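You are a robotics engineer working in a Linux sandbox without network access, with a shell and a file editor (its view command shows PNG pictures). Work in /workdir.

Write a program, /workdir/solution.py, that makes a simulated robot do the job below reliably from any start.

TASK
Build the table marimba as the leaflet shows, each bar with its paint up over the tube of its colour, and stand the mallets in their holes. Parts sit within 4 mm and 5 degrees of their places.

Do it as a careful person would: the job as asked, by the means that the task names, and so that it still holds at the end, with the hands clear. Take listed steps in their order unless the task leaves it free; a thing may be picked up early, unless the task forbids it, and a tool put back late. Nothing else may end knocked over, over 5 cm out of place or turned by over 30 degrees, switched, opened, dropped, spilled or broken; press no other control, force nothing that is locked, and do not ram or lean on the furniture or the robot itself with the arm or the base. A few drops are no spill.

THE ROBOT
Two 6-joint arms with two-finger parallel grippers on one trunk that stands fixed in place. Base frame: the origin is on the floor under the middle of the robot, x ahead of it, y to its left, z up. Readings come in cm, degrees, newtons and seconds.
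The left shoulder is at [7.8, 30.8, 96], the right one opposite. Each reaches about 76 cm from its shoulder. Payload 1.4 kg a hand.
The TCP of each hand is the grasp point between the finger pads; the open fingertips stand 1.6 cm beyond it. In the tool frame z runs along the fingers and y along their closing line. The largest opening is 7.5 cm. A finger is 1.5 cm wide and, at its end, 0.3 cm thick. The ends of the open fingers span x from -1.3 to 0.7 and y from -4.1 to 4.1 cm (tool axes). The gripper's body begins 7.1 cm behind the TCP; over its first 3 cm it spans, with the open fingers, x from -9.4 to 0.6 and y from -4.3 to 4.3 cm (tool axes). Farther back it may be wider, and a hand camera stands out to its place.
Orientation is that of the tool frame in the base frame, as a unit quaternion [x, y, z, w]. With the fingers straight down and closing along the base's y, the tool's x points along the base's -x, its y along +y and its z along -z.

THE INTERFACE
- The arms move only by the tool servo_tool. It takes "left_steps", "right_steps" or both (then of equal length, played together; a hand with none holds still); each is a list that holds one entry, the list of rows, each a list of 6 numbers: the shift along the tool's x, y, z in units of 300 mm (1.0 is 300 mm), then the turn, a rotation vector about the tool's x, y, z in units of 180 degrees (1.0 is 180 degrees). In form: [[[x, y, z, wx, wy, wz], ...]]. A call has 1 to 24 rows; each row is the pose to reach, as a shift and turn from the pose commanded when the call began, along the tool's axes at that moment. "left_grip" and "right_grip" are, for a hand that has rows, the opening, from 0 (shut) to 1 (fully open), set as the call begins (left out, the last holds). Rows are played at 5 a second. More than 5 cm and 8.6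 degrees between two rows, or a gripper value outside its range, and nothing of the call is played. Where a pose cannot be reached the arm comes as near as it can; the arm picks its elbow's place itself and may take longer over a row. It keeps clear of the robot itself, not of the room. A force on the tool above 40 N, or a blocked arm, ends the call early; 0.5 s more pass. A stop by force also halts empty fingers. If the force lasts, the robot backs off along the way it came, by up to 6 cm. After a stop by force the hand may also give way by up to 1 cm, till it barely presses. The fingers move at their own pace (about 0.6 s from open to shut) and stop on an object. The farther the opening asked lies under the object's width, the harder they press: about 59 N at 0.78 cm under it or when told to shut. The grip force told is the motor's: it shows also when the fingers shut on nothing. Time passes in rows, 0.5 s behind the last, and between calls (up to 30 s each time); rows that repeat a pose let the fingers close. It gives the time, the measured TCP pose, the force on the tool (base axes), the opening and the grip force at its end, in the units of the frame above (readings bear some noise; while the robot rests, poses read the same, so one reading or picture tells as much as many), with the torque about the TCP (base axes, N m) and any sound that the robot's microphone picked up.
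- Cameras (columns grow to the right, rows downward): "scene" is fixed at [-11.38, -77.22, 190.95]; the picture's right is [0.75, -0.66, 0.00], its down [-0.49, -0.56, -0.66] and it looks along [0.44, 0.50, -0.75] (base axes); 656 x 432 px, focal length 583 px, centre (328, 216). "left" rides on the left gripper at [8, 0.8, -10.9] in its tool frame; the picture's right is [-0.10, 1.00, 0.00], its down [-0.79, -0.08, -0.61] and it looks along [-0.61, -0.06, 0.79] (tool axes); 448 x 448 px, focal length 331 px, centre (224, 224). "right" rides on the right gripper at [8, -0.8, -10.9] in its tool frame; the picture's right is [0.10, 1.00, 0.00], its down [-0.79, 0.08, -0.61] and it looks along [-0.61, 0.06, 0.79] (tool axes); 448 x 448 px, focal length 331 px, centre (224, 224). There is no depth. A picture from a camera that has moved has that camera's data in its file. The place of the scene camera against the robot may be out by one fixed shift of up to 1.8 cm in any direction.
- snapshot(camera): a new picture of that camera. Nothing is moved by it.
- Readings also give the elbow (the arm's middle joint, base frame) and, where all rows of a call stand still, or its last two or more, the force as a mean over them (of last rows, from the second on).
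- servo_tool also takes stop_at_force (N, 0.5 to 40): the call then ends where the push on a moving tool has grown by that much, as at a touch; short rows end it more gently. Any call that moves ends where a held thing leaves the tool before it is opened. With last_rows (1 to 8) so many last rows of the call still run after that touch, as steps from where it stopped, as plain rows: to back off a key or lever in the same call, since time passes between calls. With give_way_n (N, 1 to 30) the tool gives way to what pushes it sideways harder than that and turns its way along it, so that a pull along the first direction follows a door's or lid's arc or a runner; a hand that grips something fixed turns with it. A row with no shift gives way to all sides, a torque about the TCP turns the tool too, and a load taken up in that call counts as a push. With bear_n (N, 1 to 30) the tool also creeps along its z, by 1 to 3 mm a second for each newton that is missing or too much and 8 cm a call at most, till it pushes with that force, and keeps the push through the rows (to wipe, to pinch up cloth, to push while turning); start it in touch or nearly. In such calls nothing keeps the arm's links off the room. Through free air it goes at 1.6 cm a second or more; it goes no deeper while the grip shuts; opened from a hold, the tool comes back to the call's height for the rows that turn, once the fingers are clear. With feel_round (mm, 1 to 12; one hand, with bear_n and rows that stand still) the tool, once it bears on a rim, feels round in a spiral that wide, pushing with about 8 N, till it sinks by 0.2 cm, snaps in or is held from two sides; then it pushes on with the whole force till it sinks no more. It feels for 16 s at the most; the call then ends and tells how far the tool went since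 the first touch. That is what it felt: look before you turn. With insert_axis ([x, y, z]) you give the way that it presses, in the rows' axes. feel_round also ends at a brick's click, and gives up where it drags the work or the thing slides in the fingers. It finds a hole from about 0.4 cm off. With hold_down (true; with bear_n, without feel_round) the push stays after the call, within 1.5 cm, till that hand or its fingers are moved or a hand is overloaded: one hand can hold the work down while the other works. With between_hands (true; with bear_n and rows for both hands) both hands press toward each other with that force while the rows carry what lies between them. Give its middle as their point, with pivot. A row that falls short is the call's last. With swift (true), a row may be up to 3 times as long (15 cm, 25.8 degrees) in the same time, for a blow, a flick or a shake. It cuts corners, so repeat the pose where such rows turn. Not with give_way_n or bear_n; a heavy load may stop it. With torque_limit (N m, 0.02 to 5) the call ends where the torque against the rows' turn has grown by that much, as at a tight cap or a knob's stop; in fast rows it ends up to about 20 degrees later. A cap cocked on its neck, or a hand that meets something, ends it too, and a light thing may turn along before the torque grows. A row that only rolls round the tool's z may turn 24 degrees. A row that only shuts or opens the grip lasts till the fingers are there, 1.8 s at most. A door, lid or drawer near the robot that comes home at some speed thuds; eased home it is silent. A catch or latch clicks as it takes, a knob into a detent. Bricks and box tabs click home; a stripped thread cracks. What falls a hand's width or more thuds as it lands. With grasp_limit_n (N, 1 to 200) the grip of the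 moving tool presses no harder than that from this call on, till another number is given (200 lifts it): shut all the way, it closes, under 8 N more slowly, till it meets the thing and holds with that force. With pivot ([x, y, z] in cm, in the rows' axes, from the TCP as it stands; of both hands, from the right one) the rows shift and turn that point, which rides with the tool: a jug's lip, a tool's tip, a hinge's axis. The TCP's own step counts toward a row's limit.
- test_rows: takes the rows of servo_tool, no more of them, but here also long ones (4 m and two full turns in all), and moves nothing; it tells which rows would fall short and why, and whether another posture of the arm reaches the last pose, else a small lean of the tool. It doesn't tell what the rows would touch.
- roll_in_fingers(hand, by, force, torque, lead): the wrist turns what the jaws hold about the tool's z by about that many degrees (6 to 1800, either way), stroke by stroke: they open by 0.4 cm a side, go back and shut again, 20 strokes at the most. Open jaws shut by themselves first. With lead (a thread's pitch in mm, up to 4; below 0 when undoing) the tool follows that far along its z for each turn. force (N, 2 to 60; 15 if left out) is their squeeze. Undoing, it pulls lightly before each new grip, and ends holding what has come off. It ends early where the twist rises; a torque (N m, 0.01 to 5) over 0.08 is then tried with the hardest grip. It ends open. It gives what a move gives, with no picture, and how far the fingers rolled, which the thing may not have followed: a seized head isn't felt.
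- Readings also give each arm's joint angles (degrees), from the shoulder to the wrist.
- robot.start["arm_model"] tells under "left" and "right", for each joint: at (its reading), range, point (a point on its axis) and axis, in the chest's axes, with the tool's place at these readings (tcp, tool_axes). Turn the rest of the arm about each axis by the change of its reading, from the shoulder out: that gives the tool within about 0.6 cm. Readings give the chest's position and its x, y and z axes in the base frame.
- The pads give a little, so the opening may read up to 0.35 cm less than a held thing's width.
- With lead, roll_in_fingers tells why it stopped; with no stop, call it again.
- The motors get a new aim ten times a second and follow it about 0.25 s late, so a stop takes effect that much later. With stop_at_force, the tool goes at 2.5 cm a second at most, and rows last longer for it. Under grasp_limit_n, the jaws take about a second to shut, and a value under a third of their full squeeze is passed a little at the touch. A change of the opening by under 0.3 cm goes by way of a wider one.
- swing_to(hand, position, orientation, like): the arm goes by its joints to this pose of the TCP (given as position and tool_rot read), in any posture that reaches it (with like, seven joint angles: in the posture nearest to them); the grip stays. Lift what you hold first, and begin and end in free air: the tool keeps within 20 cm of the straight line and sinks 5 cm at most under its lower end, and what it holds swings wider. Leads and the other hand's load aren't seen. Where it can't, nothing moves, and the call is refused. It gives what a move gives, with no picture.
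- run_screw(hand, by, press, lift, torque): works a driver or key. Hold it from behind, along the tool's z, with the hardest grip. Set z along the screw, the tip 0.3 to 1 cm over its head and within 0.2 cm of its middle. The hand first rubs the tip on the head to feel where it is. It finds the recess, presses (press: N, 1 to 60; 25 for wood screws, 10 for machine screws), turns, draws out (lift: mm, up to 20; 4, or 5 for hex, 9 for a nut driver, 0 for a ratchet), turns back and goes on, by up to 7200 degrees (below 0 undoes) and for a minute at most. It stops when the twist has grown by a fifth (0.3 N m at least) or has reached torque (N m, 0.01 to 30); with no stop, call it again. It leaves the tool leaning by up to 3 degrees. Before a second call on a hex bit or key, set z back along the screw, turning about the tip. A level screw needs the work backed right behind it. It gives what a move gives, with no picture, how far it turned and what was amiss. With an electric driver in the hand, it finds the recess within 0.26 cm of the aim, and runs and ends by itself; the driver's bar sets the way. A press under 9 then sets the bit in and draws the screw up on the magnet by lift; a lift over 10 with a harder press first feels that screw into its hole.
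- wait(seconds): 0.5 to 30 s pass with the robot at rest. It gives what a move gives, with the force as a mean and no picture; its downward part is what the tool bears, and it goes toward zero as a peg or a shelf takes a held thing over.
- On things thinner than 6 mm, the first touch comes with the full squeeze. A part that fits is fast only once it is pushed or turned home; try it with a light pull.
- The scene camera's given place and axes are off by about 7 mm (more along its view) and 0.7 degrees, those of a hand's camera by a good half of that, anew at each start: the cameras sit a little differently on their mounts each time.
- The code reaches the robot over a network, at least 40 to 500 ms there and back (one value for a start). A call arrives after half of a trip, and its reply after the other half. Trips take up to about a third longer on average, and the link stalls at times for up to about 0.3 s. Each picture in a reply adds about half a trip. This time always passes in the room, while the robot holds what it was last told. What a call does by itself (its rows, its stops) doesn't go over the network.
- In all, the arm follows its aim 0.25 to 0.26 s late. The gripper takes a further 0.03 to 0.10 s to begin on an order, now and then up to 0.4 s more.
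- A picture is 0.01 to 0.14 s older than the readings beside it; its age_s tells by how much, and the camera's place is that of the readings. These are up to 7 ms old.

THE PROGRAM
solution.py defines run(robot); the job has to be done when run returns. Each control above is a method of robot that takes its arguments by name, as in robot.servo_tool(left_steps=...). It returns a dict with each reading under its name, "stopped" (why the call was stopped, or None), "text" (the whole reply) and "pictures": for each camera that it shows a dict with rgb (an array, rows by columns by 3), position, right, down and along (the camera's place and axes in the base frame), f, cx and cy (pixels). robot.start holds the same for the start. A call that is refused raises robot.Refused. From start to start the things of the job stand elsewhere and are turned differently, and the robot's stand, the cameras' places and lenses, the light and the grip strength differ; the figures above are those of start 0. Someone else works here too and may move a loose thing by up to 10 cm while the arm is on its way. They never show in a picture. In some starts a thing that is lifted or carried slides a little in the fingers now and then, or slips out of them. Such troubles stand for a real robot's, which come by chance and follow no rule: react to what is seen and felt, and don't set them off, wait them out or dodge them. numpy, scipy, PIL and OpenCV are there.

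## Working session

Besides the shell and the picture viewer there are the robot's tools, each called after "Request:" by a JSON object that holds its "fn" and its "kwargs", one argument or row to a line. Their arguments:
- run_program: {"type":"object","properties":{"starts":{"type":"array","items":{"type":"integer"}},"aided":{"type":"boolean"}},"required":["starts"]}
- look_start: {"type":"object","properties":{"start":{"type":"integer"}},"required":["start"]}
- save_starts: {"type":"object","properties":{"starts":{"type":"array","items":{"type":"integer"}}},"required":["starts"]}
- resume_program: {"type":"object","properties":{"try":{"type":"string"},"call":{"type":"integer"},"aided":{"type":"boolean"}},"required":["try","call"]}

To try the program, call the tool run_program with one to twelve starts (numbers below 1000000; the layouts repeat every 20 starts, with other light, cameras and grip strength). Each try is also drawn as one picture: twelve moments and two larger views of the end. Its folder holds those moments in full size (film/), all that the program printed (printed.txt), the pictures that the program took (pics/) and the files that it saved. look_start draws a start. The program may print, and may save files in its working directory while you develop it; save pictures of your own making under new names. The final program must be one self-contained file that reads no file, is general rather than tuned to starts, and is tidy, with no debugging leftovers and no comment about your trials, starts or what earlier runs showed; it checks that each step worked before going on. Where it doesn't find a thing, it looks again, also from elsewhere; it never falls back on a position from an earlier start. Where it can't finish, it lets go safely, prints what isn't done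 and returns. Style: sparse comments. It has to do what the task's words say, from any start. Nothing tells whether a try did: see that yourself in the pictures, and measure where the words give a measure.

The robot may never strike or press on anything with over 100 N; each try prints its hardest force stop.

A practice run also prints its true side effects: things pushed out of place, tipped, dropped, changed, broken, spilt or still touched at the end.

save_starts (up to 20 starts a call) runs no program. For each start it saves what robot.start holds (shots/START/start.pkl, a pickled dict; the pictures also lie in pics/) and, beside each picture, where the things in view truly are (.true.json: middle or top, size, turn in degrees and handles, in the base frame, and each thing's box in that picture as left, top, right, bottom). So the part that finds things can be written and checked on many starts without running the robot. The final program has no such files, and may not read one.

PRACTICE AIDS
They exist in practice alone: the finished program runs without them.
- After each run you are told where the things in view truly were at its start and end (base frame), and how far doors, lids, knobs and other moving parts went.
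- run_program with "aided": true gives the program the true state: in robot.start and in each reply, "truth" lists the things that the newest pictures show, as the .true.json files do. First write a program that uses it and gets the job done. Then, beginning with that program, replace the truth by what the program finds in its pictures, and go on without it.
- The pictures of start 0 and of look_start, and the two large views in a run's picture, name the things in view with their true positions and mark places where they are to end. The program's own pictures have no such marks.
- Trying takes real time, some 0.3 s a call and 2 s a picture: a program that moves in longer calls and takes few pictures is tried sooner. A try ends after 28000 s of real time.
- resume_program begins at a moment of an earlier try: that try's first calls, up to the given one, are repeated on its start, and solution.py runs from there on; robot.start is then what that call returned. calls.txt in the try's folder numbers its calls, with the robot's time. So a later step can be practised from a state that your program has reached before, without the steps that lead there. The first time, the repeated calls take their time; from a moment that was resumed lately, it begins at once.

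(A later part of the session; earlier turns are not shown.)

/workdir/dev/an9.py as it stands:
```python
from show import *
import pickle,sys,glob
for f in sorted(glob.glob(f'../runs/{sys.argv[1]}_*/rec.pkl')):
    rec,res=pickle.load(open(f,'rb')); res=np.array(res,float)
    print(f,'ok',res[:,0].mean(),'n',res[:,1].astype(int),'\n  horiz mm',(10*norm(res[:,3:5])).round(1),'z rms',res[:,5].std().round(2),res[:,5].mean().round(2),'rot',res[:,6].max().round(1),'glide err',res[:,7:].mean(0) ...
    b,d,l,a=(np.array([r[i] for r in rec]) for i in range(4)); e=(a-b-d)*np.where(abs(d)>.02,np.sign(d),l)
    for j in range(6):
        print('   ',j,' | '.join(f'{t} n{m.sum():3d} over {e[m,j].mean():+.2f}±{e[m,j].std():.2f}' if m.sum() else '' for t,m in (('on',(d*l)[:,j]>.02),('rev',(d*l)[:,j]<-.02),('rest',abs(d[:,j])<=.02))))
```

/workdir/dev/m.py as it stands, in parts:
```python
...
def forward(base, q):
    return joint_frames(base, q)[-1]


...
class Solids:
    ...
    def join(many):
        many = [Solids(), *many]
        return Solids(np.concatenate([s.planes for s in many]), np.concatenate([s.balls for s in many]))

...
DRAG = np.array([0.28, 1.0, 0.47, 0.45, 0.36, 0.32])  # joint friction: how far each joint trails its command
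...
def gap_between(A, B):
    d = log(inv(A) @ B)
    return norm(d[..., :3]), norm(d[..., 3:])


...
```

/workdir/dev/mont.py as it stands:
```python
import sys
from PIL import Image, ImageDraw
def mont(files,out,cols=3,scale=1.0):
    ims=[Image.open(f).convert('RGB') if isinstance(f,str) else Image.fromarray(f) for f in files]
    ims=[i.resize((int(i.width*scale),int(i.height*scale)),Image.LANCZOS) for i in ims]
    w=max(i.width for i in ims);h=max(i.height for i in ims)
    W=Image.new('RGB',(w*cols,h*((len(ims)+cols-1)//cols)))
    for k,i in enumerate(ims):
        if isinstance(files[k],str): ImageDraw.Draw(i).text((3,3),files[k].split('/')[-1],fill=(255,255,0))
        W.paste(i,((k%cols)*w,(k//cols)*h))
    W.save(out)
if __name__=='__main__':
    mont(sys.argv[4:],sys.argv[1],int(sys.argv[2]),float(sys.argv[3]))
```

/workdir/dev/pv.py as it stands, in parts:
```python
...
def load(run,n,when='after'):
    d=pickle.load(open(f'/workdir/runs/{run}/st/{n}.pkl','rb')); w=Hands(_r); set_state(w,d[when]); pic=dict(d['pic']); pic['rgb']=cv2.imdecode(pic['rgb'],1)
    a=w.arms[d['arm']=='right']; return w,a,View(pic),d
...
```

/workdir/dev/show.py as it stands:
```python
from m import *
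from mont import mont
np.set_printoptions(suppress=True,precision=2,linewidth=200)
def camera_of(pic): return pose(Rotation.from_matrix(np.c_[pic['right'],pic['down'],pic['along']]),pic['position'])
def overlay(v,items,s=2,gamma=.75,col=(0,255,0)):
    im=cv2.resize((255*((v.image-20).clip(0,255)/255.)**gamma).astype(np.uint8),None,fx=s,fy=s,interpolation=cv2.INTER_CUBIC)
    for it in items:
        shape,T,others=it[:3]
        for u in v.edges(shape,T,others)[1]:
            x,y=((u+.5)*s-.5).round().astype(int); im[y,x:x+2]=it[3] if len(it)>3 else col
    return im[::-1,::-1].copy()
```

Request:
{"fn": "run_program", "kwargs": {
  "starts": [0,1,2]
}}

```text
start 0: the program ran to its end; ended at 134 s after 119 calls; force stops 0; side effects: none; picture: runs/013_start0/film.png
truly, at the start (base frame, cm): marimba frame middle [63.3, -0.7, 80.5], turned -99.0 degrees; pin rail middle [44.7, -1.2, 76.2], turned -94.0 degrees; marimba mallet middle [38.4, 13.9, 76.6], turned -3.0 degrees; pin rail middle [49.2, -1.0, 76.2], turned -90.0 degrees; marimba mallet middle [37.8, -10.4, 76.6], turned -5.0 degrees; red-rimmed bamboo tube middle [45.0, 32.7, 78.2], turned -89.0 degrees; red-tipped marimba bar middle [64.4, 35.8, 74.9], turned 2.0 degrees; orange-rimmed bamboo tube middle [44.0, 25.2, 77.8], turned -90.0 degrees; orange-tipped marimba bar middle [72.7, -38.0, 74.9], turned 9.0 degrees; yellow-rimmed bamboo tube middle [44.0, -38.4, 77.4], turned -90.0 degrees; yellow-tipped marimba bar middle [50.6, 35.3, 74.9], turned 1.0 degrees; green-rimmed bamboo tube middle [42.5, 48.1, 77.2], turned -69.0 degrees; green-tipped marimba bar middle [72.1, 34.0, 74.9], turned -10.0 degrees; teal-rimmed bamboo tube middle [38.6, -26.9, 76.9], turned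 -80.0 degrees; teal-tipped marimba bar middle [50.4, -34.3, 74.9], turned 3.0 degrees; blue-rimmed bamboo tube middle [39.2, 30.8, 76.6], turned -90.0 degrees
truly, at the end (base frame, cm): marimba frame middle [63.3, -0.7, 80.5], turned -99.0 degrees; pin rail middle [44.7, -1.2, 76.2], turned -94.0 degrees; marimba mallet middle [38.4, 13.9, 76.6], turned -3.0 degrees; pin rail middle [49.2, -1.0, 76.2], turned -90.0 degrees; marimba mallet middle [37.8, -10.4, 76.6], turned -5.0 degrees; red-rimmed bamboo tube middle [45.0, 32.7, 78.2], turned -89.0 degrees; red-tipped marimba bar middle [64.4, 35.8, 74.9], turned 2.0 degrees; orange-rimmed bamboo tube middle [44.0, 25.2, 77.8], turned -90.0 degrees; orange-tipped marimba bar middle [72.7, -38.0, 74.9], turned 9.0 degrees; yellow-rimmed bamboo tube middle [44.0, -38.4, 77.4], turned -90.0 degrees; yellow-tipped marimba bar middle [50.6, 35.3, 74.9], turned 1.0 degrees; green-rimmed bamboo tube middle [42.5, 48.1, 77.2], turned -69.0 degrees; green-tipped marimba bar middle [72.1, 34.0, 74.9], turned -10.0 degrees; teal-rimmed bamboo tube middle [38.6, -26.9, 76.9], turned -80.0 degrees; teal-tipped marimba bar middle [50.4, -34.3, 74.9], turned 3.0 degrees; blue-rimmed bamboo tube middle [39.2, 30.8, 76.6], turned -90.0 degrees

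start 1: the program ran to its end; ended at 163 s after 129 calls; force stops 0; side effects: none; picture: runs/013_start1/film.png
truly, at the start (base frame, cm): marimba frame middle [63.2, -1.2, 80.5], turned -84.0 degrees; pin rail middle [44.9, -0.9, 76.2], turned -93.0 degrees; marimba mallet middle [39.0, 10.3, 76.6], turned 0.0 degrees; pin rail middle [49.4, -3.6, 76.2], turned -91.0 degrees; marimba mallet middle [37.5, -11.9, 76.6], turned 4.0 degrees; red-rimmed bamboo tube middle [44.0, 36.4, 78.2], turned -90.0 degrees; red-tipped marimba bar middle [63.1, 33.6, 74.9], turned 1.0 degrees; orange-rimmed bamboo tube middle [43.3, 24.9, 77.8], turned -71.0 degrees; orange-tipped marimba bar middle [74.9, -36.2, 74.9], turned 16.0 degrees; yellow-rimmed bamboo tube middle [44.0, -38.4, 77.4], turned -90.0 degrees; yellow-tipped marimba bar middle [50.8, 34.8, 74.9], turned -6.0 degrees; green-rimmed bamboo tube middle [49.7, 50.6, 77.2], turned -109.0 degrees; green-tipped marimba bar middle [68.9, 33.6, 74.9], turned -2.0 degrees; teal-rimmed bamboo tube middle [43.1, -26.6, 76.9], turned -72.0 degrees; teal-tipped marimba bar middle [49.5, -39.2, 74.9], turned -1.0 degrees; blue-rimmed bamboo tube middle [36.8, 30.0, 76.6], turned -96.0 degrees
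truly, at the end (base frame, cm): marimba frame middle [63.2, -1.2, 80.5], turned -84.0 degrees; pin rail middle [44.9, -0.9, 76.2], turned -93.0 degrees; marimba mallet middle [39.0, 10.3, 76.6], turned 0.0 degrees; pin rail middle [49.4, -3.6, 76.2], turned -91.0 degrees; marimba mallet middle [37.5, -11.9, 76.6], turned 4.0 degrees; red-rimmed bamboo tube middle [44.0, 36.4, 78.2], turned -90.0 degrees; red-tipped marimba bar middle [63.1, 33.6, 74.9], turned 1.0 degrees; orange-rimmed bamboo tube middle [43.3, 24.9, 77.8], turned -71.0 degrees; orange-tipped marimba bar middle [74.9, -36.2, 74.9], turned 16.0 degrees; yellow-rimmed bamboo tube middle [44.0, -38.4, 77.4], turned -90.0 degrees; yellow-tipped marimba bar middle [50.8, 34.8, 74.9], turned -6.0 degrees; green-rimmed bamboo tube middle [49.7, 50.6, 77.2], turned -109.0 degrees; green-tipped marimba bar middle [68.9, 33.6, 74.9], turned -2.0 degrees; teal-rimmed bamboo tube middle [43.1, -26.6, 76.9], turned -72.0 degrees; teal-tipped marimba bar middle [49.5, -39.2, 74.9], turned -1.0 degrees; blue-rimmed bamboo tube middle [36.8, 30.0, 76.6], turned -96.0 degrees

start 2: the program ran to its end; ended at 150 s after 129 calls; force stops 0; side effects: none; picture: runs/013_start2/film.png
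truly, at the start (base frame, cm): marimba frame middle [62.3, 1.1, 80.5], turned -86.0 degrees; pin rail middle [45.0, -1.8, 76.2], turned -88.0 degrees; marimba mallet middle [38.2, 11.9, 76.6], turned 7.0 degrees; pin rail middle [50.2, -2.2, 76.2], turned -89.0 degrees; marimba mallet middle [36.5, -15.0, 76.6], turned -1.0 degrees; red-rimmed bamboo tube middle [44.0, 36.4, 78.2], turned -90.0 degrees; red-tipped marimba bar middle [64.2, 35.1, 74.9], turned 7.0 degrees; orange-rimmed bamboo tube middle [49.0, 23.9, 77.8], turned -86.0 degrees; orange-tipped marimba bar middle [70.4, -40.9, 74.9], turned 2.0 degrees; yellow-rimmed bamboo tube middle [44.0, -38.4, 77.4], turned -90.0 degrees; yellow-tipped marimba bar middle [50.3, 37.8, 74.9], turned -3.0 degrees; green-rimmed bamboo tube middle [44.2, 42.4, 77.2], turned -90.0 degrees; green-tipped marimba bar middle [74.9, 34.7, 74.9], turned -16.0 degrees; teal-rimmed bamboo tube middle [45.3, -27.6, 76.9], turned -89.0 degrees; teal-tipped marimba bar middle [50.9, -33.5, 74.9], turned -2.0 degrees; blue-rimmed bamboo tube middle [41.5, 30.7, 76.6], turned -92.0 degrees
truly, at the end (base frame, cm): marimba frame middle [62.3, 1.1, 80.5], turned -86.0 degrees; pin rail middle [45.0, -1.8, 76.2], turned -88.0 degrees; marimba mallet middle [38.2, 11.9, 76.6], turned 7.0 degrees; pin rail middle [50.2, -2.2, 76.2], turned -89.0 degrees; marimba mallet middle [36.5, -15.0, 76.6], turned -1.0 degrees; red-rimmed bamboo tube middle [44.0, 36.4, 78.2], turned -90.0 degrees; red-tipped marimba bar middle [64.2, 35.1, 74.9], turned 7.0 degrees; orange-rimmed bamboo tube middle [49.0, 23.9, 77.8], turned -86.0 degrees; orange-tipped marimba bar middle [70.4, -40.9, 74.9], turned 2.0 degrees; yellow-rimmed bamboo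 tube middle [44.0, -38.4, 77.4], turned -90.0 degrees; yellow-tipped marimba bar middle [50.3, 37.8, 74.9], turned -3.0 degrees; green-rimmed bamboo tube middle [44.2, 42.4, 77.2], turned -90.0 degrees; green-tipped marimba bar middle [74.9, 34.7, 74.9], turned -16.0 degrees; teal-rimmed bamboo tube middle [45.3, -27.6, 76.9], turned -89.0 degrees; teal-tipped marimba bar middle [50.9, -33.5, 74.9], turned -2.0 degrees; blue-rimmed bamboo tube middle [41.5, 30.7, 76.6], turned -92.0 degrees
```

```bash
cd /workdir/dev; python an9.py 013
```

```text
../runs/013_start0/rec.pkl ok 0.75 n [2 8 8 2 6 1 1 1 2 1 8 8 2 6 7 7] 
  horiz mm [0.8 1.6 1.2 1.9 1.6 0.2 2.2 0.4 0.9 0.6 0.6 1.3 0.4 0.4 1.3 1.9] z rms 0.17 0.06 rot 1.1 glide err [-0.03 -0.    0.11] [0.14 0.13 0.25]
    0  |  | rest n 86 over +0.03±0.05
    1 on n 17 over +0.09±0.33 | rev n 33 over -0.25±0.27 | rest n 36 over +0.16±0.20
    2 on n 20 over -0.11±0.49 |  | rest n 66 over +0.18±0.41
    3 on n 33 over +0.03±0.41 |  | rest n 53 over +0.15±0.40
    4 on n 10 over +0.00±0.18 | rev n 10 over -0.12±0.17 | rest n 66 over +0.03±0.13
    5 on n 19 over -0.01±0.16 | rev n 31 over -0.05±0.14 | rest n 36 over +0.06±0.10
../runs/013_start1/rec.pkl ok 0.6875 n [6 2 4 8 2 6 8 2 1 1 6 5 8 8 5 8] 
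  horiz mm [2.  0.7 0.5 0.9 1.8 0.2 1.6 0.  0.1 2.4 0.3 1.3 1.5 1.1 1.5 0.3] z rms 0.27 0.13 rot 1.0 glide err [-0.05  0.01 -0.02] [0.12 0.09 0.22]
    0  |  | rest n 96 over +0.03±0.04
    1 on n 10 over +0.10±0.43 | rev n 40 over -0.25±0.25 | rest n 46 over +0.23±0.25
    2 on n 24 over -0.12±0.38 |  | rest n 72 over +0.23±0.49
    3 on n 32 over +0.23±0.49 |  | rest n 64 over +0.09±0.38
    4 on n 12 over -0.10±0.16 | rev n  9 over +0.05±0.15 | rest n 75 over +0.05±0.14
    5 on n 21 over -0.02±0.14 | rev n 37 over +0.09±0.16 | rest n 38 over +0.08±0.11
../runs/013_start2/rec.pkl ok 0.6875 n [8 5 8 7 0 3 1 5 8 1 8 3 5 8 6 4] 
  horiz mm [0.9 0.8 1.9 0.6 2.3 1.2 0.1 0.6 1.6 0.2 0.1 1.2 0.4 4.2 1.5 0.2] z rms 0.14 0.14 rot 1.3 glide err [ 0.09 -0.02  0.1 ] [0.09 0.07 0.15]
    0  |  | rest n 96 over +0.02±0.05
    1 on n 13 over -0.08±0.33 | rev n 34 over -0.27±0.24 | rest n 49 over +0.16±0.18
    2 on n 16 over +0.08±0.31 |  | rest n 80 over +0.15±0.33
    3 on n 30 over +0.09±0.34 |  | rest n 66 over +0.12±0.27
    4 on n  5 over +0.04±0.20 | rev n 19 over +0.15±0.22 | rest n 72 over +0.06±0.13
    5 on n 30 over -0.05±0.13 | rev n 32 over -0.03±0.15 | rest n 34 over +0.09±0.13
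```

```bash
cd /workdir/dev; python - <<'E'
from show import *
import pickle,glob
B,D,L,A=[],[],[],[]
for f in sorted(glob.glob('../runs/013_*/rec.pkl')):
    rec,res=pickle.load(open(f,'rb'))
    for r in rec: B.append(r[0]);D.append(r[1]);L.append(r[2]);A.append(r[3])
B,D,L,A=map(np.array,(B,D,L,A)); lead=np.where(abs(D)>.02,np.sign(D),L); step=D+.85*(lead-L)*DRAG
base=np.eye(4); mv,ro=gap_between(forward(base,B),forward(base,B+step)); e=(A-B-D)*lead
for lo,hi in((0,.15),(.15,.3),(.3,.6),(.6,1.5),(1.5,9)):
    m=(mv>lo)&(mv<=hi); print(lo,hi,m.sum(),'rot',ro[m].mean().round(2),' | '.join(f'{e[m&(abs(D[:,j])<.02),j].mean():+.2f}±{e[m&(abs(D[:,j])<.02),j].std():.2f}' for j in range(6)))
for i in range(10,40): print(step[i],lead[i].astype(int),(A-B)[i])
E
```

```text
0 0.15 71 rot 0.61 +0.01±0.02 | +0.16±0.20 | +0.03±0.25 | +0.01±0.24 | +0.04±0.13 | +0.01±0.07
0.15 0.3 53 rot 0.83 +0.02±0.04 | +0.20±0.24 | +0.12±0.35 | +0.17±0.22 | +0.01±0.11 | +0.05±0.11
0.3 0.6 42 rot 0.8 +0.03±0.04 | +0.26±0.22 | +0.05±0.37 | +0.05±0.34 | +0.03±0.13 | +0.06±0.10
0.6 1.5 5 rot 1.04 +0.04±0.03 | +nan±nan | +0.90±0.62 | +0.01±0.37 | +0.15±0.08 | +0.09±0.15
1.5 9 107 rot 2.27 +0.04±0.06 | +nan±nan | +0.33±0.45 | +0.20±0.42 | +0.06±0.14 | +0.11±0.12
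[ 0.   -2.06  0.   -0.28  0.    0.  ] [ 1 -1  1 -1 -1 -1] [ 0.04 -0.37  0.36 -0.62  0.01  0.03]
[0.   1.96 0.   0.   0.   0.  ] [ 1  1  1 -1 -1 -1] [ 0.04 -0.12  0.57 -0.73 -0.09 -0.03]
[ 0.    2.06 -0.   -0.15  1.21  0.  ] [ 1  1  1 -1  1 -1] [ 0.15  0.18 -0.   -0.46  0.42 -0.21]
[0.   0.   0.42 0.   0.   1.37] [ 1  1  1 -1  1  1] [ 0.02  0.06  0.03 -0.06  0.27  0.74]
[ 0.    0.    0.44 -0.   -1.24 -1.17] [ 1  1  1 -1 -1 -1] [ 0.07  0.13  0.58 -0.07 -0.8  -0.32]
[ 0.   -2.01  0.    0.    0.   -0.18] [ 1 -1  1 -1 -1 -1] [ 0.   -0.46  0.37 -0.03  0.1  -0.22]
[ 0.    0.    0.   -0.3   0.    0.81] [ 1 -1  1 -1 -1  1] [ 0.   -0.26  0.07 -0.11 -0.14  0.19]
[ 0.    0.    0.   -0.25  0.   -0.8 ] [ 1 -1  1 -1 -1 -1] [ 0.04  0.06 -0.08  0.03 -0.15 -0.35]
[ 0.    0.    0.   -0.21  0.    0.  ] [ 1 -1  1 -1 -1 -1] [ 0.06 -0.11  0.2  -0.09 -0.04 -0.04]
[ 0.    0.    0.   -0.27  0.    0.93] [ 1 -1  1 -1 -1  1] [ 0.   -0.15  0.29 -0.27  0.05  0.36]
[0.   2.31 0.   0.   0.   0.  ] [ 1  1  1 -1 -1  1] [ 0.    0.06  1.   -1.27  0.12  0.13]
[ 0.    0.44  0.   -0.61  1.17  0.  ] [-1  1  1 -1  1 -1] [-0.03  0.88 -0.24 -0.22  0.61 -0.16]
[ 0.   -2.03  0.   -0.21  0.    0.64] [-1 -1  1 -1  1  1] [ 0.   -0.89  1.14 -1.13  0.15  0.21]
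[0.   2.13 0.   0.   0.   0.  ] [-1  1  1 -1  1  1] [-0.08  0.26  0.06 -0.42  0.17  0.27]
[ 0.    2.45  0.   -0.6   0.   -0.26] [ 1  1  1 -1 -1 -1] [ 0.    0.21  0.93 -1.84  0.05 -0.3 ]
[0.   0.   0.6  0.   0.   0.71] [ 1  1  1 -1 -1  1] [ 0.    0.6  -0.16  0.29  0.07  0.28]
[ 0.   -2.32  0.4   0.    0.    0.07] [ 1 -1  1 -1 -1  1] [ 0.   -0.18  0.2   0.64 -0.05  0.17]
[ 0.   -0.34  0.   -0.47  0.   -0.76] [ 1 -1  1 -1 -1 -1] [ 0.   -0.58 -0.01 -0.17  0.04 -0.28]
[ 0.    0.    0.   -0.29  0.    0.69] [ 1 -1  1 -1 -1  1] [ 0.02 -0.03  0.04 -0.04 -0.1   0.1 ]
[ 0.    0.    0.   -0.29  0.   -0.64] [ 1 -1  1 -1 -1 -1] [ 0.03  0.1  -0.22 -0.04 -0.15 -0.12]
[0.   2.34 0.   0.   0.   0.  ] [ 1  1  1 -1 -1 -1] [ 0.    0.36 -0.1  -0.27  0.01  0.02]
[ 0.    2.18  0.   -0.14  0.    0.8 ] [ 1  1  1 -1  1  1] [ 0.    0.3   0.27 -0.33  0.09  0.36]
[0.   0.43 0.   0.   0.   0.  ] [ 1  1  1 -1  1  1] [ 0.03  0.27  0.45 -0.37 -0.08  0.03]
[ 0.    2.24  0.   -0.09 -0.    1.39] [-1  1  1 -1  1  1] [-0.1   0.24  0.44 -0.52  0.15  0.69]
[0.   0.51 0.   0.   0.   0.  ] [-1  1  1 -1  1  1] [ 0.    0.43  0.39 -0.74 -0.2  -0.09]
[0.   2.14 0.   0.   0.   1.18] [ 1  1  1 -1 -1  1] [ 0.08 -0.08  1.07 -0.95 -0.27  0.39]
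[0.   0.44 0.   0.   0.   0.  ] [ 1  1  1 -1 -1  1] [ 0.    0.41  0.14 -0.13  0.13  0.24]
[ 0.    2.07  0.   -0.18  0.    0.52] [-1  1  1 -1  1  1] [-0.02  0.09  0.23 -0.22 -0.09  0.44]
[ 0.    0.    0.   -0.16  0.   -0.85] [-1  1  1 -1  1 -1] [-0.02  0.04 -0.12 -0.14  0.04 -0.39]
[0.   0.62 0.   0.   0.   0.  ] [-1  1  1 -1  1 -1] [-0.02  1.03 -0.13 -0.1   0.09  0.06]<stdin>:10: RuntimeWarning: Mean of empty slice.
numpy/_core/_methods.py:144: RuntimeWarning: invalid value encountered in scalar divide
  ret = ret.dtype.type(ret / rcount)
numpy/_core/_methods.py:222: RuntimeWarning: Degrees of freedom <= 0 for slice
  ret = _var(a, axis=axis, dtype=dtype, out=out, ddof=ddof,
numpy/_core/_methods.py:180: RuntimeWarning: invalid value encountered in divide
  arrmean = um.true_divide(arrmean, div, out=arrmean,
numpy/_core/_methods.py:214: RuntimeWarning: invalid value encountered in scalar divide
  ret = ret.dtype.type(ret / rcount)
```

```bash
cd /workdir/dev; ls; wc -l src/*.py; cat src/a_geo.py src/b_shapes.py
```

```text
an7.py
an9.py
arm1.py
ba.py
base0.py
base1.py
build.py
e1.py
e2.py
e3.py
ed.py
fit0.py
grid.py
hooks.py
kin.py
lay.py
m.py
mod0.py
mont.py
pv.py
r1.py
show.py
src
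t1.py
t2.py
t3.py
t4.py
t5.py
t6.py
t7.py
t_c.py
t_fing.py
t_fing2.py
t_geo.py
t_p.py
t_w.py
v1.py
vis0.py
x1.py
x2.py
x3.py
x4.py
x5.py
  132 src/a_geo.py
  221 src/b_shapes.py
  161 src/c_view.py
  104 src/d_belief.py
  116 src/e_arm.py
  147 src/f_world.py
  169 src/g_motion.py
   94 src/h_hands.py
 1144 total
"""Builds the table marimba in the leaflet's order: tubes, rails, bars, mallets.

Lengths are in cm and angles in degrees. Poses are 4 x 4 matrices, or stacks of them.
"""
import itertools
from collections import namedtuple

import cv2
import numpy as np
from scipy.spatial import ConvexHull
from scipy.spatial.transform import Rotation

X, Y, Z = 0, 1, 2
RAD = np.pi / 180
RANDOM = np.random.default_rng(1)


# ---------------------------------------------------------------- poses

def shift(x=0.0, y=0.0, z=0.0):
    p = np.stack(np.broadcast_arrays(x, y, z), -1)
    T = np.zeros(p.shape[:-1] + (4, 4)) + np.eye(4)
    T[..., :3, 3] = p
    return T


def turn(axis, degrees):
    a, i, j = np.radians(degrees), (axis + 1) % 3, (axis + 2) % 3
    T = np.zeros(np.shape(a) + (4, 4)) + np.eye(4)
    T[..., i, i] = T[..., j, j] = np.cos(a)
    T[..., j, i], T[..., i, j] = np.sin(a), -np.sin(a)
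    return T


def pose(rotation, position):
    T = shift(*np.moveaxis(np.asarray(position, float), -1, 0))
    T[..., :3, :3] = rotation.as_matrix()
    return T


def inv(T):
    return np.linalg.inv(T)


def place(T, points):
    return np.asarray(points, float) @ np.swapaxes(T[..., :3, :3], -1, -2) + (T[..., None, :3, 3] if T.ndim > 2 else T[:3, 3])


def exp(twist):
    return pose(Rotation.from_rotvec(twist[..., 3:] * RAD), twist[..., :3])


def log(T):
    return np.concatenate([T[..., :3, 3], Rotation.from_matrix(T[..., :3, :3]).as_rotvec() / RAD], -1)


def adjoint(T):
    R = T[:3, :3]
    return np.block([[R, np.cross(T[:3, 3], R.T).T * RAD], [np.zeros((3, 3)), R]])


def norm(v):
    return np.linalg.norm(v, axis=-1)


def unit(v):
    return v / np.maximum(norm(v), 1e-9)[..., None]


def yaw_of(T):
    return np.arctan2(T[..., Y, X], T[..., X, X]) / RAD


def lean_of(T):
    return np.arccos(np.clip(T[..., Z, Z], -1, 1)) / RAD


def between(A, B, steps):
    """Poses on the straight way from A to B, at the fractions in steps."""
    return A @ exp(np.outer(steps, log(inv(A) @ B)))


def grid(*axes):
    return [a.ravel() for a in np.meshgrid(*axes, indexing='ij')]


DOWN = turn(Y, 180)


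def reaching(heading, tilt):
    """Tool attitude with level jaws, the fingers leaning from straight down toward the heading."""
    return turn(Z, heading) @ turn(Y, -np.asarray(tilt, float)) @ DOWN


# ---------------------------------------------------------------- arm kinematics

UPPER, FORE, WRIST = 26.4, 25.22, 7.4
TOOL = DOWN @ shift(4.4, 0, 16.63)
JOINT_AXES = (Z, Y, Y, Y, X, Z)
JOINT_LOW = np.array([-100, -40, 0, -74, -88, -118])
JOINT_HIGH = np.array([100, 118, 160, 101, 88, 118])
LINKS = (np.eye(4), shift(x=2), shift(z=UPPER), shift(z=FORE), DOWN @ shift(z=-WRIST), np.eye(4))


def joint_frames(base, q):
    frames, T = [], base
    for k, axis in enumerate(JOINT_AXES):
        T = T @ LINKS[k] @ turn(axis, q[..., k])
        frames.append(T)
    return frames + [T @ TOOL]


def forward(base, q):
    return joint_frames(base, q)[-1]


def inverse(base, T):
    """Joint angles for a tool pose, and the room left to the nearest limit (below 0: out of reach)."""
    W = inv(base) @ T @ inv(TOOL)
    yaw = np.arctan2(W[..., Y, 3], W[..., X, 3]) / RAD
    W = turn(Z, -yaw) @ W
    swing = -np.arcsin(np.clip(W[..., Y, Z], -1, 1)) / RAD
    pitch = np.arctan2(-W[..., X, Z], -W[..., Z, Z]) % (2 * np.pi)
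    roll = np.arctan2(W[..., Y, X], W[..., Y, Y]) / RAD
    out, up = W[..., X, 3] - 2 - WRIST * np.sin(pitch), W[..., Z, 3] - WRIST * np.cos(pitch)
    span = np.hypot(out, up)
    bend = np.arccos(np.clip((span ** 2 - UPPER ** 2 - FORE ** 2) / (2 * UPPER * FORE), -1, 1))
    lift = np.arctan2(out, up) - np.arctan2(FORE * np.sin(bend), UPPER + FORE * np.cos(bend))
    q = np.stack([yaw, lift / RAD, bend / RAD, (pitch - lift - bend) / RAD, swing, roll], -1)
    return q, np.minimum(np.minimum(q - JOINT_LOW, JOINT_HIGH - q)[..., [0, 1, 3, 4, 5]].min(-1),
                         np.minimum(5 * (UPPER + FORE - span), JOINT_HIGH[2] - q[..., 2]))


# ---------------------------------------------------------------- shapes

PAINTS = ('red', 'orange', 'yellow', 'green', 'teal', 'blue', 'purple', 'white')
SLOT_Y = (3.5 - np.arange(8)) * 4.4
SHELF_TOP, BOARD_TOP, BOARD_Y, DOWEL_TOP = 9.38, 11.05, 20.0, 12.45
DOWEL_X = {1: 5.48, -1: 3.48}
TUBE_HEIGHT = (7.85, 6.95, 6.15, 5.85, 5.15, 4.65, 4.2, 3.9)
COLLAR, COLLAR_RADIUS = 1.37, 1.95
RAIL_TOP, FELT_TOP, PIN_TOP, END_PIN = 1.5, 1.75, 3.9, 15.42
BAR_LENGTH = 19 - 0.8 * np.arange(8)
BAR_WIDTH, BAR_TOP = 3.6, 1.15
MALLET_HALF, MALLET_HEAD, MALLET_LEVEL = 9.4, 8.18, 2.3
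FACES = 14


def ring(radius, z, count, x=0.0, y=0.0):
    a = np.arange(count) * 2 * np.pi / count
    return np.c_[x + radius * np.cos(a), y + radius * np.sin(a), np.full(count, z)]


def corners(x0, x1, y0, y1, z):
    return np.array([[x0, y0, z], [x1, y0, z], [x1, y1, z], [x0, y1, z]], float)


class Solids:
    """Convex bodies, each as its planes and a ball round it."""

    def __init__(self, planes=(), balls=()):
        self.planes, self.balls = np.reshape(planes, (-1, FACES, 4)), np.reshape(balls, (-1, 4))

    @staticmethod
    def hull(points):
        planes = np.unique(ConvexHull(points).equations.round(5), axis=0)
        assert len(planes) <= FACES
        middle = (points.min(0) + points.max(0)) / 2
        return Solids(np.resize(planes, (FACES, 4)), [*middle, norm(points - middle).max()])

    @staticmethod
    def join(many):
        many = [Solids(), *many]
        return Solids(np.concatenate([s.planes for s in many]), np.concatenate([s.balls for s in many]))

    def moved(self, T, grow=0.0):
        return Solids(self.planes @ inv(T) - [0, 0, 0, grow], np.c_[place(T, self.balls[:, :3]), self.balls[:, 3] + grow])

    def hide(self, points):
        """Which points are hidden from an eye at the origin."""
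        centre, radius = self.balls[:, :3], self.balls[:, 3]
        along = unit(points) @ centre.T
        i, k = np.nonzero(((centre ** 2).sum(1) - along ** 2 < radius ** 2) & (along - radius < norm(points)[:, None]))
        rate = (self.planes[k, :, :3] @ points[i, :, None])[..., 0]
        t = -(self.planes[k, :, 3] + 0.03) / np.where(abs(rate) < 1e-9, 1e-9, rate)
        hit = np.where(rate < 0, t, 0).max(1, initial=0) < np.where(rate >= 0, t, 1).min(1, initial=1)
        return np.bincount(i[hit], minlength=len(points)) > 0

    def distance(self, points, radii, most=3.0):
        """The least gap between the bodies and each set of balls in a stack."""
        flat = points.reshape(-1, 3)
        radii = np.broadcast_to(radii, points.shape[:-1]).ravel()
        gap = np.full(len(flat), most)
        low, high = flat.min(0), flat.max(0)
        for planes, ball in zip(self.planes, self.balls):
            if norm(ball[:3] - np.clip(ball[:3], low, high)) < ball[3] + radii.max() + most:
                i = np.nonzero(((flat - ball[:3]) ** 2).sum(1) < (ball[3] + radii + most) ** 2)[0]
                gap[i] = np.minimum(gap[i], (planes[:, :3] @ flat[i].T + planes[:, 3:]).max(0) - radii[i])
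        return gap.reshape(points.shape[:-1]).min(-1)


class Shape:
    """What a thing shows (edges, round outlines, coloured spots) and the room that it fills."""

    def __init__(self):
        self.edges, self.rods, self.balls = np.zeros((0, 2, 3)), [], []
        self.spots, self.colours = np.zeros((0, 3)), np.zeros(0, str)
        self.solids, self.fences, self.skin = Solids(), Solids(), np.zeros((0, 3))

    def path(self, points, closed=True, step=0.25):
        points = np.asarray(points, float)
        for a, b in list(zip(points, np.roll(points, -1, 0)))[:None if closed else -1]:
            n = max(1, round(norm(b - a) / step))
            middles = a + np.outer((np.arange(n) + 0.5) / n, b - a)
            self.edges = np.r_[self.edges, np.stack([middles, np.tile((b - a) / n, (n, 1))], 1)]

    def circle(self, radius, z, count=32, x=0.0, y=0.0):
        self.path(ring(radius / np.cos(np.pi / count), z, count, x, y), step=9)

    def fill(self, points, opaque=True):
        if opaque:
            self.solids = Solids.join([self.solids, Solids.hull(points)])
        self.fences = Solids.join([self.fences, Solids.hull(points)])
        self.skin = np.r_[self.skin, points]

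    def prism(self, base, height, step=0.25):
        top = base + [0, 0, height]
        self.fill(np.r_[base, top])
        self.path(base, step=step)
        self.path(top, step=step)
        for a, b in zip(base, top):
            self.path([a, b], False)

    def rod(self, radius, z0, z1, x=0.0, y=0.0, opaque=None):
        count = max(3, round((z1 - z0) / 0.3))
        self.rods += [(x, y, z0 + (z1 - z0) * (k + 0.5) / count, radius, (z1 - z0) / count) for k in range(count)]
        if opaque is not None:
            self.fill(np.r_[ring(radius, z0, 12, x, y), ring(radius, z1, 12, x, y)], opaque)

    def paint(self, colour, points):
        self.spots, self.colours = np.r_[self.spots, points], np.r_[self.colours, [colour] * len(points)]

    def outline(self, eye):
        """Edge points and the step along the edge at each, as seen from the eye."""
        found = [self.edges]
        if self.rods:
            rods = np.array(self.rods)
            to_eye = (eye - rods[:, :3]) * [1, 1, 0]
            c = np.minimum(rods[:, 3] / norm(to_eye), 1)[:, None]
            for side in (1, -1):
                out = c * unit(to_eye) + side * np.sqrt(1 - c * c) * np.cross([0, 0, 1], unit(to_eye))
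                found.append(np.stack([rods[:, :3] + rods[:, 3:4] * out, rods[:, 4:] * [0, 0, side]], 1))
        for centre, radius in self.balls:
            c, to_eye = radius / norm(eye - centre), unit(eye - centre)
            u = unit(np.cross(to_eye, [0.3, 0.5, 0.8]))
            out = ring(radius * np.sqrt(max(1 - c * c, 0)), 0, 32) @ [u, np.cross(to_eye, u), to_eye]
            found.append(np.stack([centre + c * radius * to_eye + out, np.cross(to_eye, out) * np.pi / 16], 1))
        return np.moveaxis(np.concatenate(found), 1, 0)


def frame_shape():
    s = Shape()
    for side, half in ((1, 7.63), (-1, 5.64)):
        s.prism(corners(-half, half, side * 19, side * 21, 0), BOARD_TOP, 0.35)
        s.circle(0.55, BOARD_TOP, 16, 0, side * BOARD_Y)
        for x in (DOWEL_X[side], -DOWEL_X[side]):
            s.rod(0.3, BOARD_TOP, DOWEL_TOP - 0.3, x, side * BOARD_Y)
            s.fill(np.r_[ring(0.35, BOARD_TOP, 4, x, side * BOARD_Y), ring(0.35, DOWEL_TOP, 4, x, side * BOARD_Y)], False)
        s.paint('wood', [[-half, side * BOARD_Y, z] for z in (2, 5, 8, 10)])
    s.prism(corners(-2.8, 2.8, -19, 19, SHELF_TOP - 0.95), 0.95, 0.5)
    s.prism(corners(-4.92, 4.92, -19, 19, 0), 1.35, 0.6)
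    front = np.array([[1, 0, 0, 0], [-0.05, 1, 0, 0], [0, 0, 1, 0], [-6.38, 0, 0, 1]]).T
    s.prism(place(front, corners(0, 0.93, -19, 19, 7.3)), 3.03, 0.5)
    for k, y in enumerate(SLOT_Y):
        s.circle(1.73 - 0.05 * k, SHELF_TOP, 32, 0, y)
        diamond = np.array([[0, 1.58, 0], [0, 0, 1.02], [0, -1.58, 0], [0, 0, -1.02]])
        s.path(place(front, diamond + [0, y, 8.69]), step=0.35)
        s.paint(PAINTS[k], place(front, diamond * 0.35 + [0, y, 8.69]))
        s.paint('wood', [[-3.5, y, 1.35]])
    return s


def tube_shape(k):
    s, top = Shape(), TUBE_HEIGHT[k]
    for radius, z in ((COLLAR_RADIUS, top), (1.375 - 0.05 * k, top), (COLLAR_RADIUS, top - COLLAR), (1.62 - 0.05 * k, 0)):
        s.circle(radius, z)
    s.rod(COLLAR_RADIUS, top - COLLAR, top, opaque=True)
    s.rod(1.68 - 0.05 * k, 0.2, top - COLLAR, opaque=True)
    s.paint(PAINTS[k], np.r_[ring(1.65 - 0.025 * k, top, 10), ring(COLLAR_RADIUS, top - 0.6, 10)])
    s.paint('bamboo', np.r_[ring(1.68 - 0.05 * k, (top - COLLAR) / 2, 6), ring(1.68 - 0.05 * k, 0.7, 6), [[0, 0, top]]])
    return s


def rail_shape():
    s = Shape()
    s.prism(corners(-0.7, 0.7, -21.3, 21.3, 0), RAIL_TOP, 0.4)
    s.path(corners(-0.55, 0.55, -18, 18, FELT_TOP), step=0.4)
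    s.fill(np.r_[corners(-0.55, 0.55, -18, 18, RAIL_TOP), corners(-0.55, 0.55, -18, 18, FELT_TOP)])
    for side in (1, -1):
        s.circle(0.33, RAIL_TOP, 12, 0, side * 20.03)
        s.paint('wood', [[x, side * y, RAIL_TOP] for x in (-0.45, 0.45) for y in (18.6, 19.3, 20.8)])
    for y in SLOT_Y * END_PIN / SLOT_Y[0]:
        s.rod(0.15, FELT_TOP, PIN_TOP - 0.2, 0, y)
        s.fill(np.r_[ring(0.2, FELT_TOP, 4, 0, y), ring(0.2, PIN_TOP, 4, 0, y)], False)
        s.paint('felt', [[0, y - 1.4, FELT_TOP], [0, y + 1.4, FELT_TOP]])
    return s


def bar_shape(k):
    s, half, w = Shape(), BAR_LENGTH[k] / 2, BAR_WIDTH / 2
    s.prism(corners(-half, half, -w, w, 0), BAR_TOP)
    for side in (1, -1):
        s.path([[side * (half - 2.4), -w, BAR_TOP], [side * (half - 2.4), w, BAR_TOP]], False)
        s.circle(0.26, BAR_TOP, 10, side * 0.554 * half)
        s.paint(PAINTS[k], corners(side * (half - 1.8), side * (half - 0.6), -1.1, 1.1, BAR_TOP))
        s.paint('rosewood', corners(side * (half - 3.1), side * 1.5, -1.1, 1.1, BAR_TOP))
    return s


def mallet_shape():
    s = Shape()
    s.rod(0.5, 0.4 - MALLET_HALF, MALLET_HEAD - 1.2, opaque=True)
    s.balls = [(np.array([0, 0, MALLET_HEAD]), 1.22), (np.array([0, 0, 0.5 - MALLET_HALF]), 0.5)]
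    s.fill(np.r_[ring(1.2, MALLET_HEAD, 6), [[0, 0, MALLET_HEAD - 1.2], [0, 0, MALLET_HEAD + 1.2]]])
    s.paint('rubber', np.r_[ring(1.2, MALLET_HEAD, 8), ring(0.85, MALLET_HEAD + 0.85, 6), ring(0.85, MALLET_HEAD - 0.85, 6)])
    s.paint('beech', np.concatenate([ring(0.5, z, 4) for z in (-8.5, -7, -3, 0, 3, 6.3)]))
    return s


def rest_shape():
    s = Shape()
    s.prism(corners(-6, 6, -1.55, 1.55, 0), 0.5)
    for x, y in itertools.product((-5.5, 5.5), (-1.05, 1.05)):
        s.prism(corners(x - 0.5, x + 0.5, y - 0.5, y + 0.5, 0.5), 2.1)
    s.paint('beech', np.r_[corners(-5.5, 5.5, -1.05, 1.05, 2.6), corners(-3, 3, -1.2, 1.2, 0.5)])
    return s


FINGER = np.array([[0.84, 2.27, -5.5], [0.57, 0.75, -1.15], [0.55, 0.27, 1.6], [0.47, 0.02, 1.6], [-0.55, 0.02, 1.6],
                   [-1.68, 0.01, 0.37], [-3.1, 0.1, -1.33], [-6.1, 0.09, -3.83],
                   [0.6, 0.2, -5.5], [-7.5, 0.1, -5.5], [-7.5, 2.2, -5.5], [-0.55, 0.25, 1.6]])


def finger_shape(opening):
    s = Shape()
    for side in (1, -1):
        f = (FINGER + [0, opening / 2, 0]) * [1, side, 1]
        s.fill(f[[1, 2, 3, 4, 5, 6, 8, 11]])
        s.fill(f[[0, 1, 6, 7, 8, 9, 10]])
        s.path(f[:8], False, 0.12)
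    s.fill(np.r_[corners(-9.4, 0.9, -4.6, 4.6, -5.6), corners(-9.4, 0.9, -4.6, 4.6, -13)])
    return s
```

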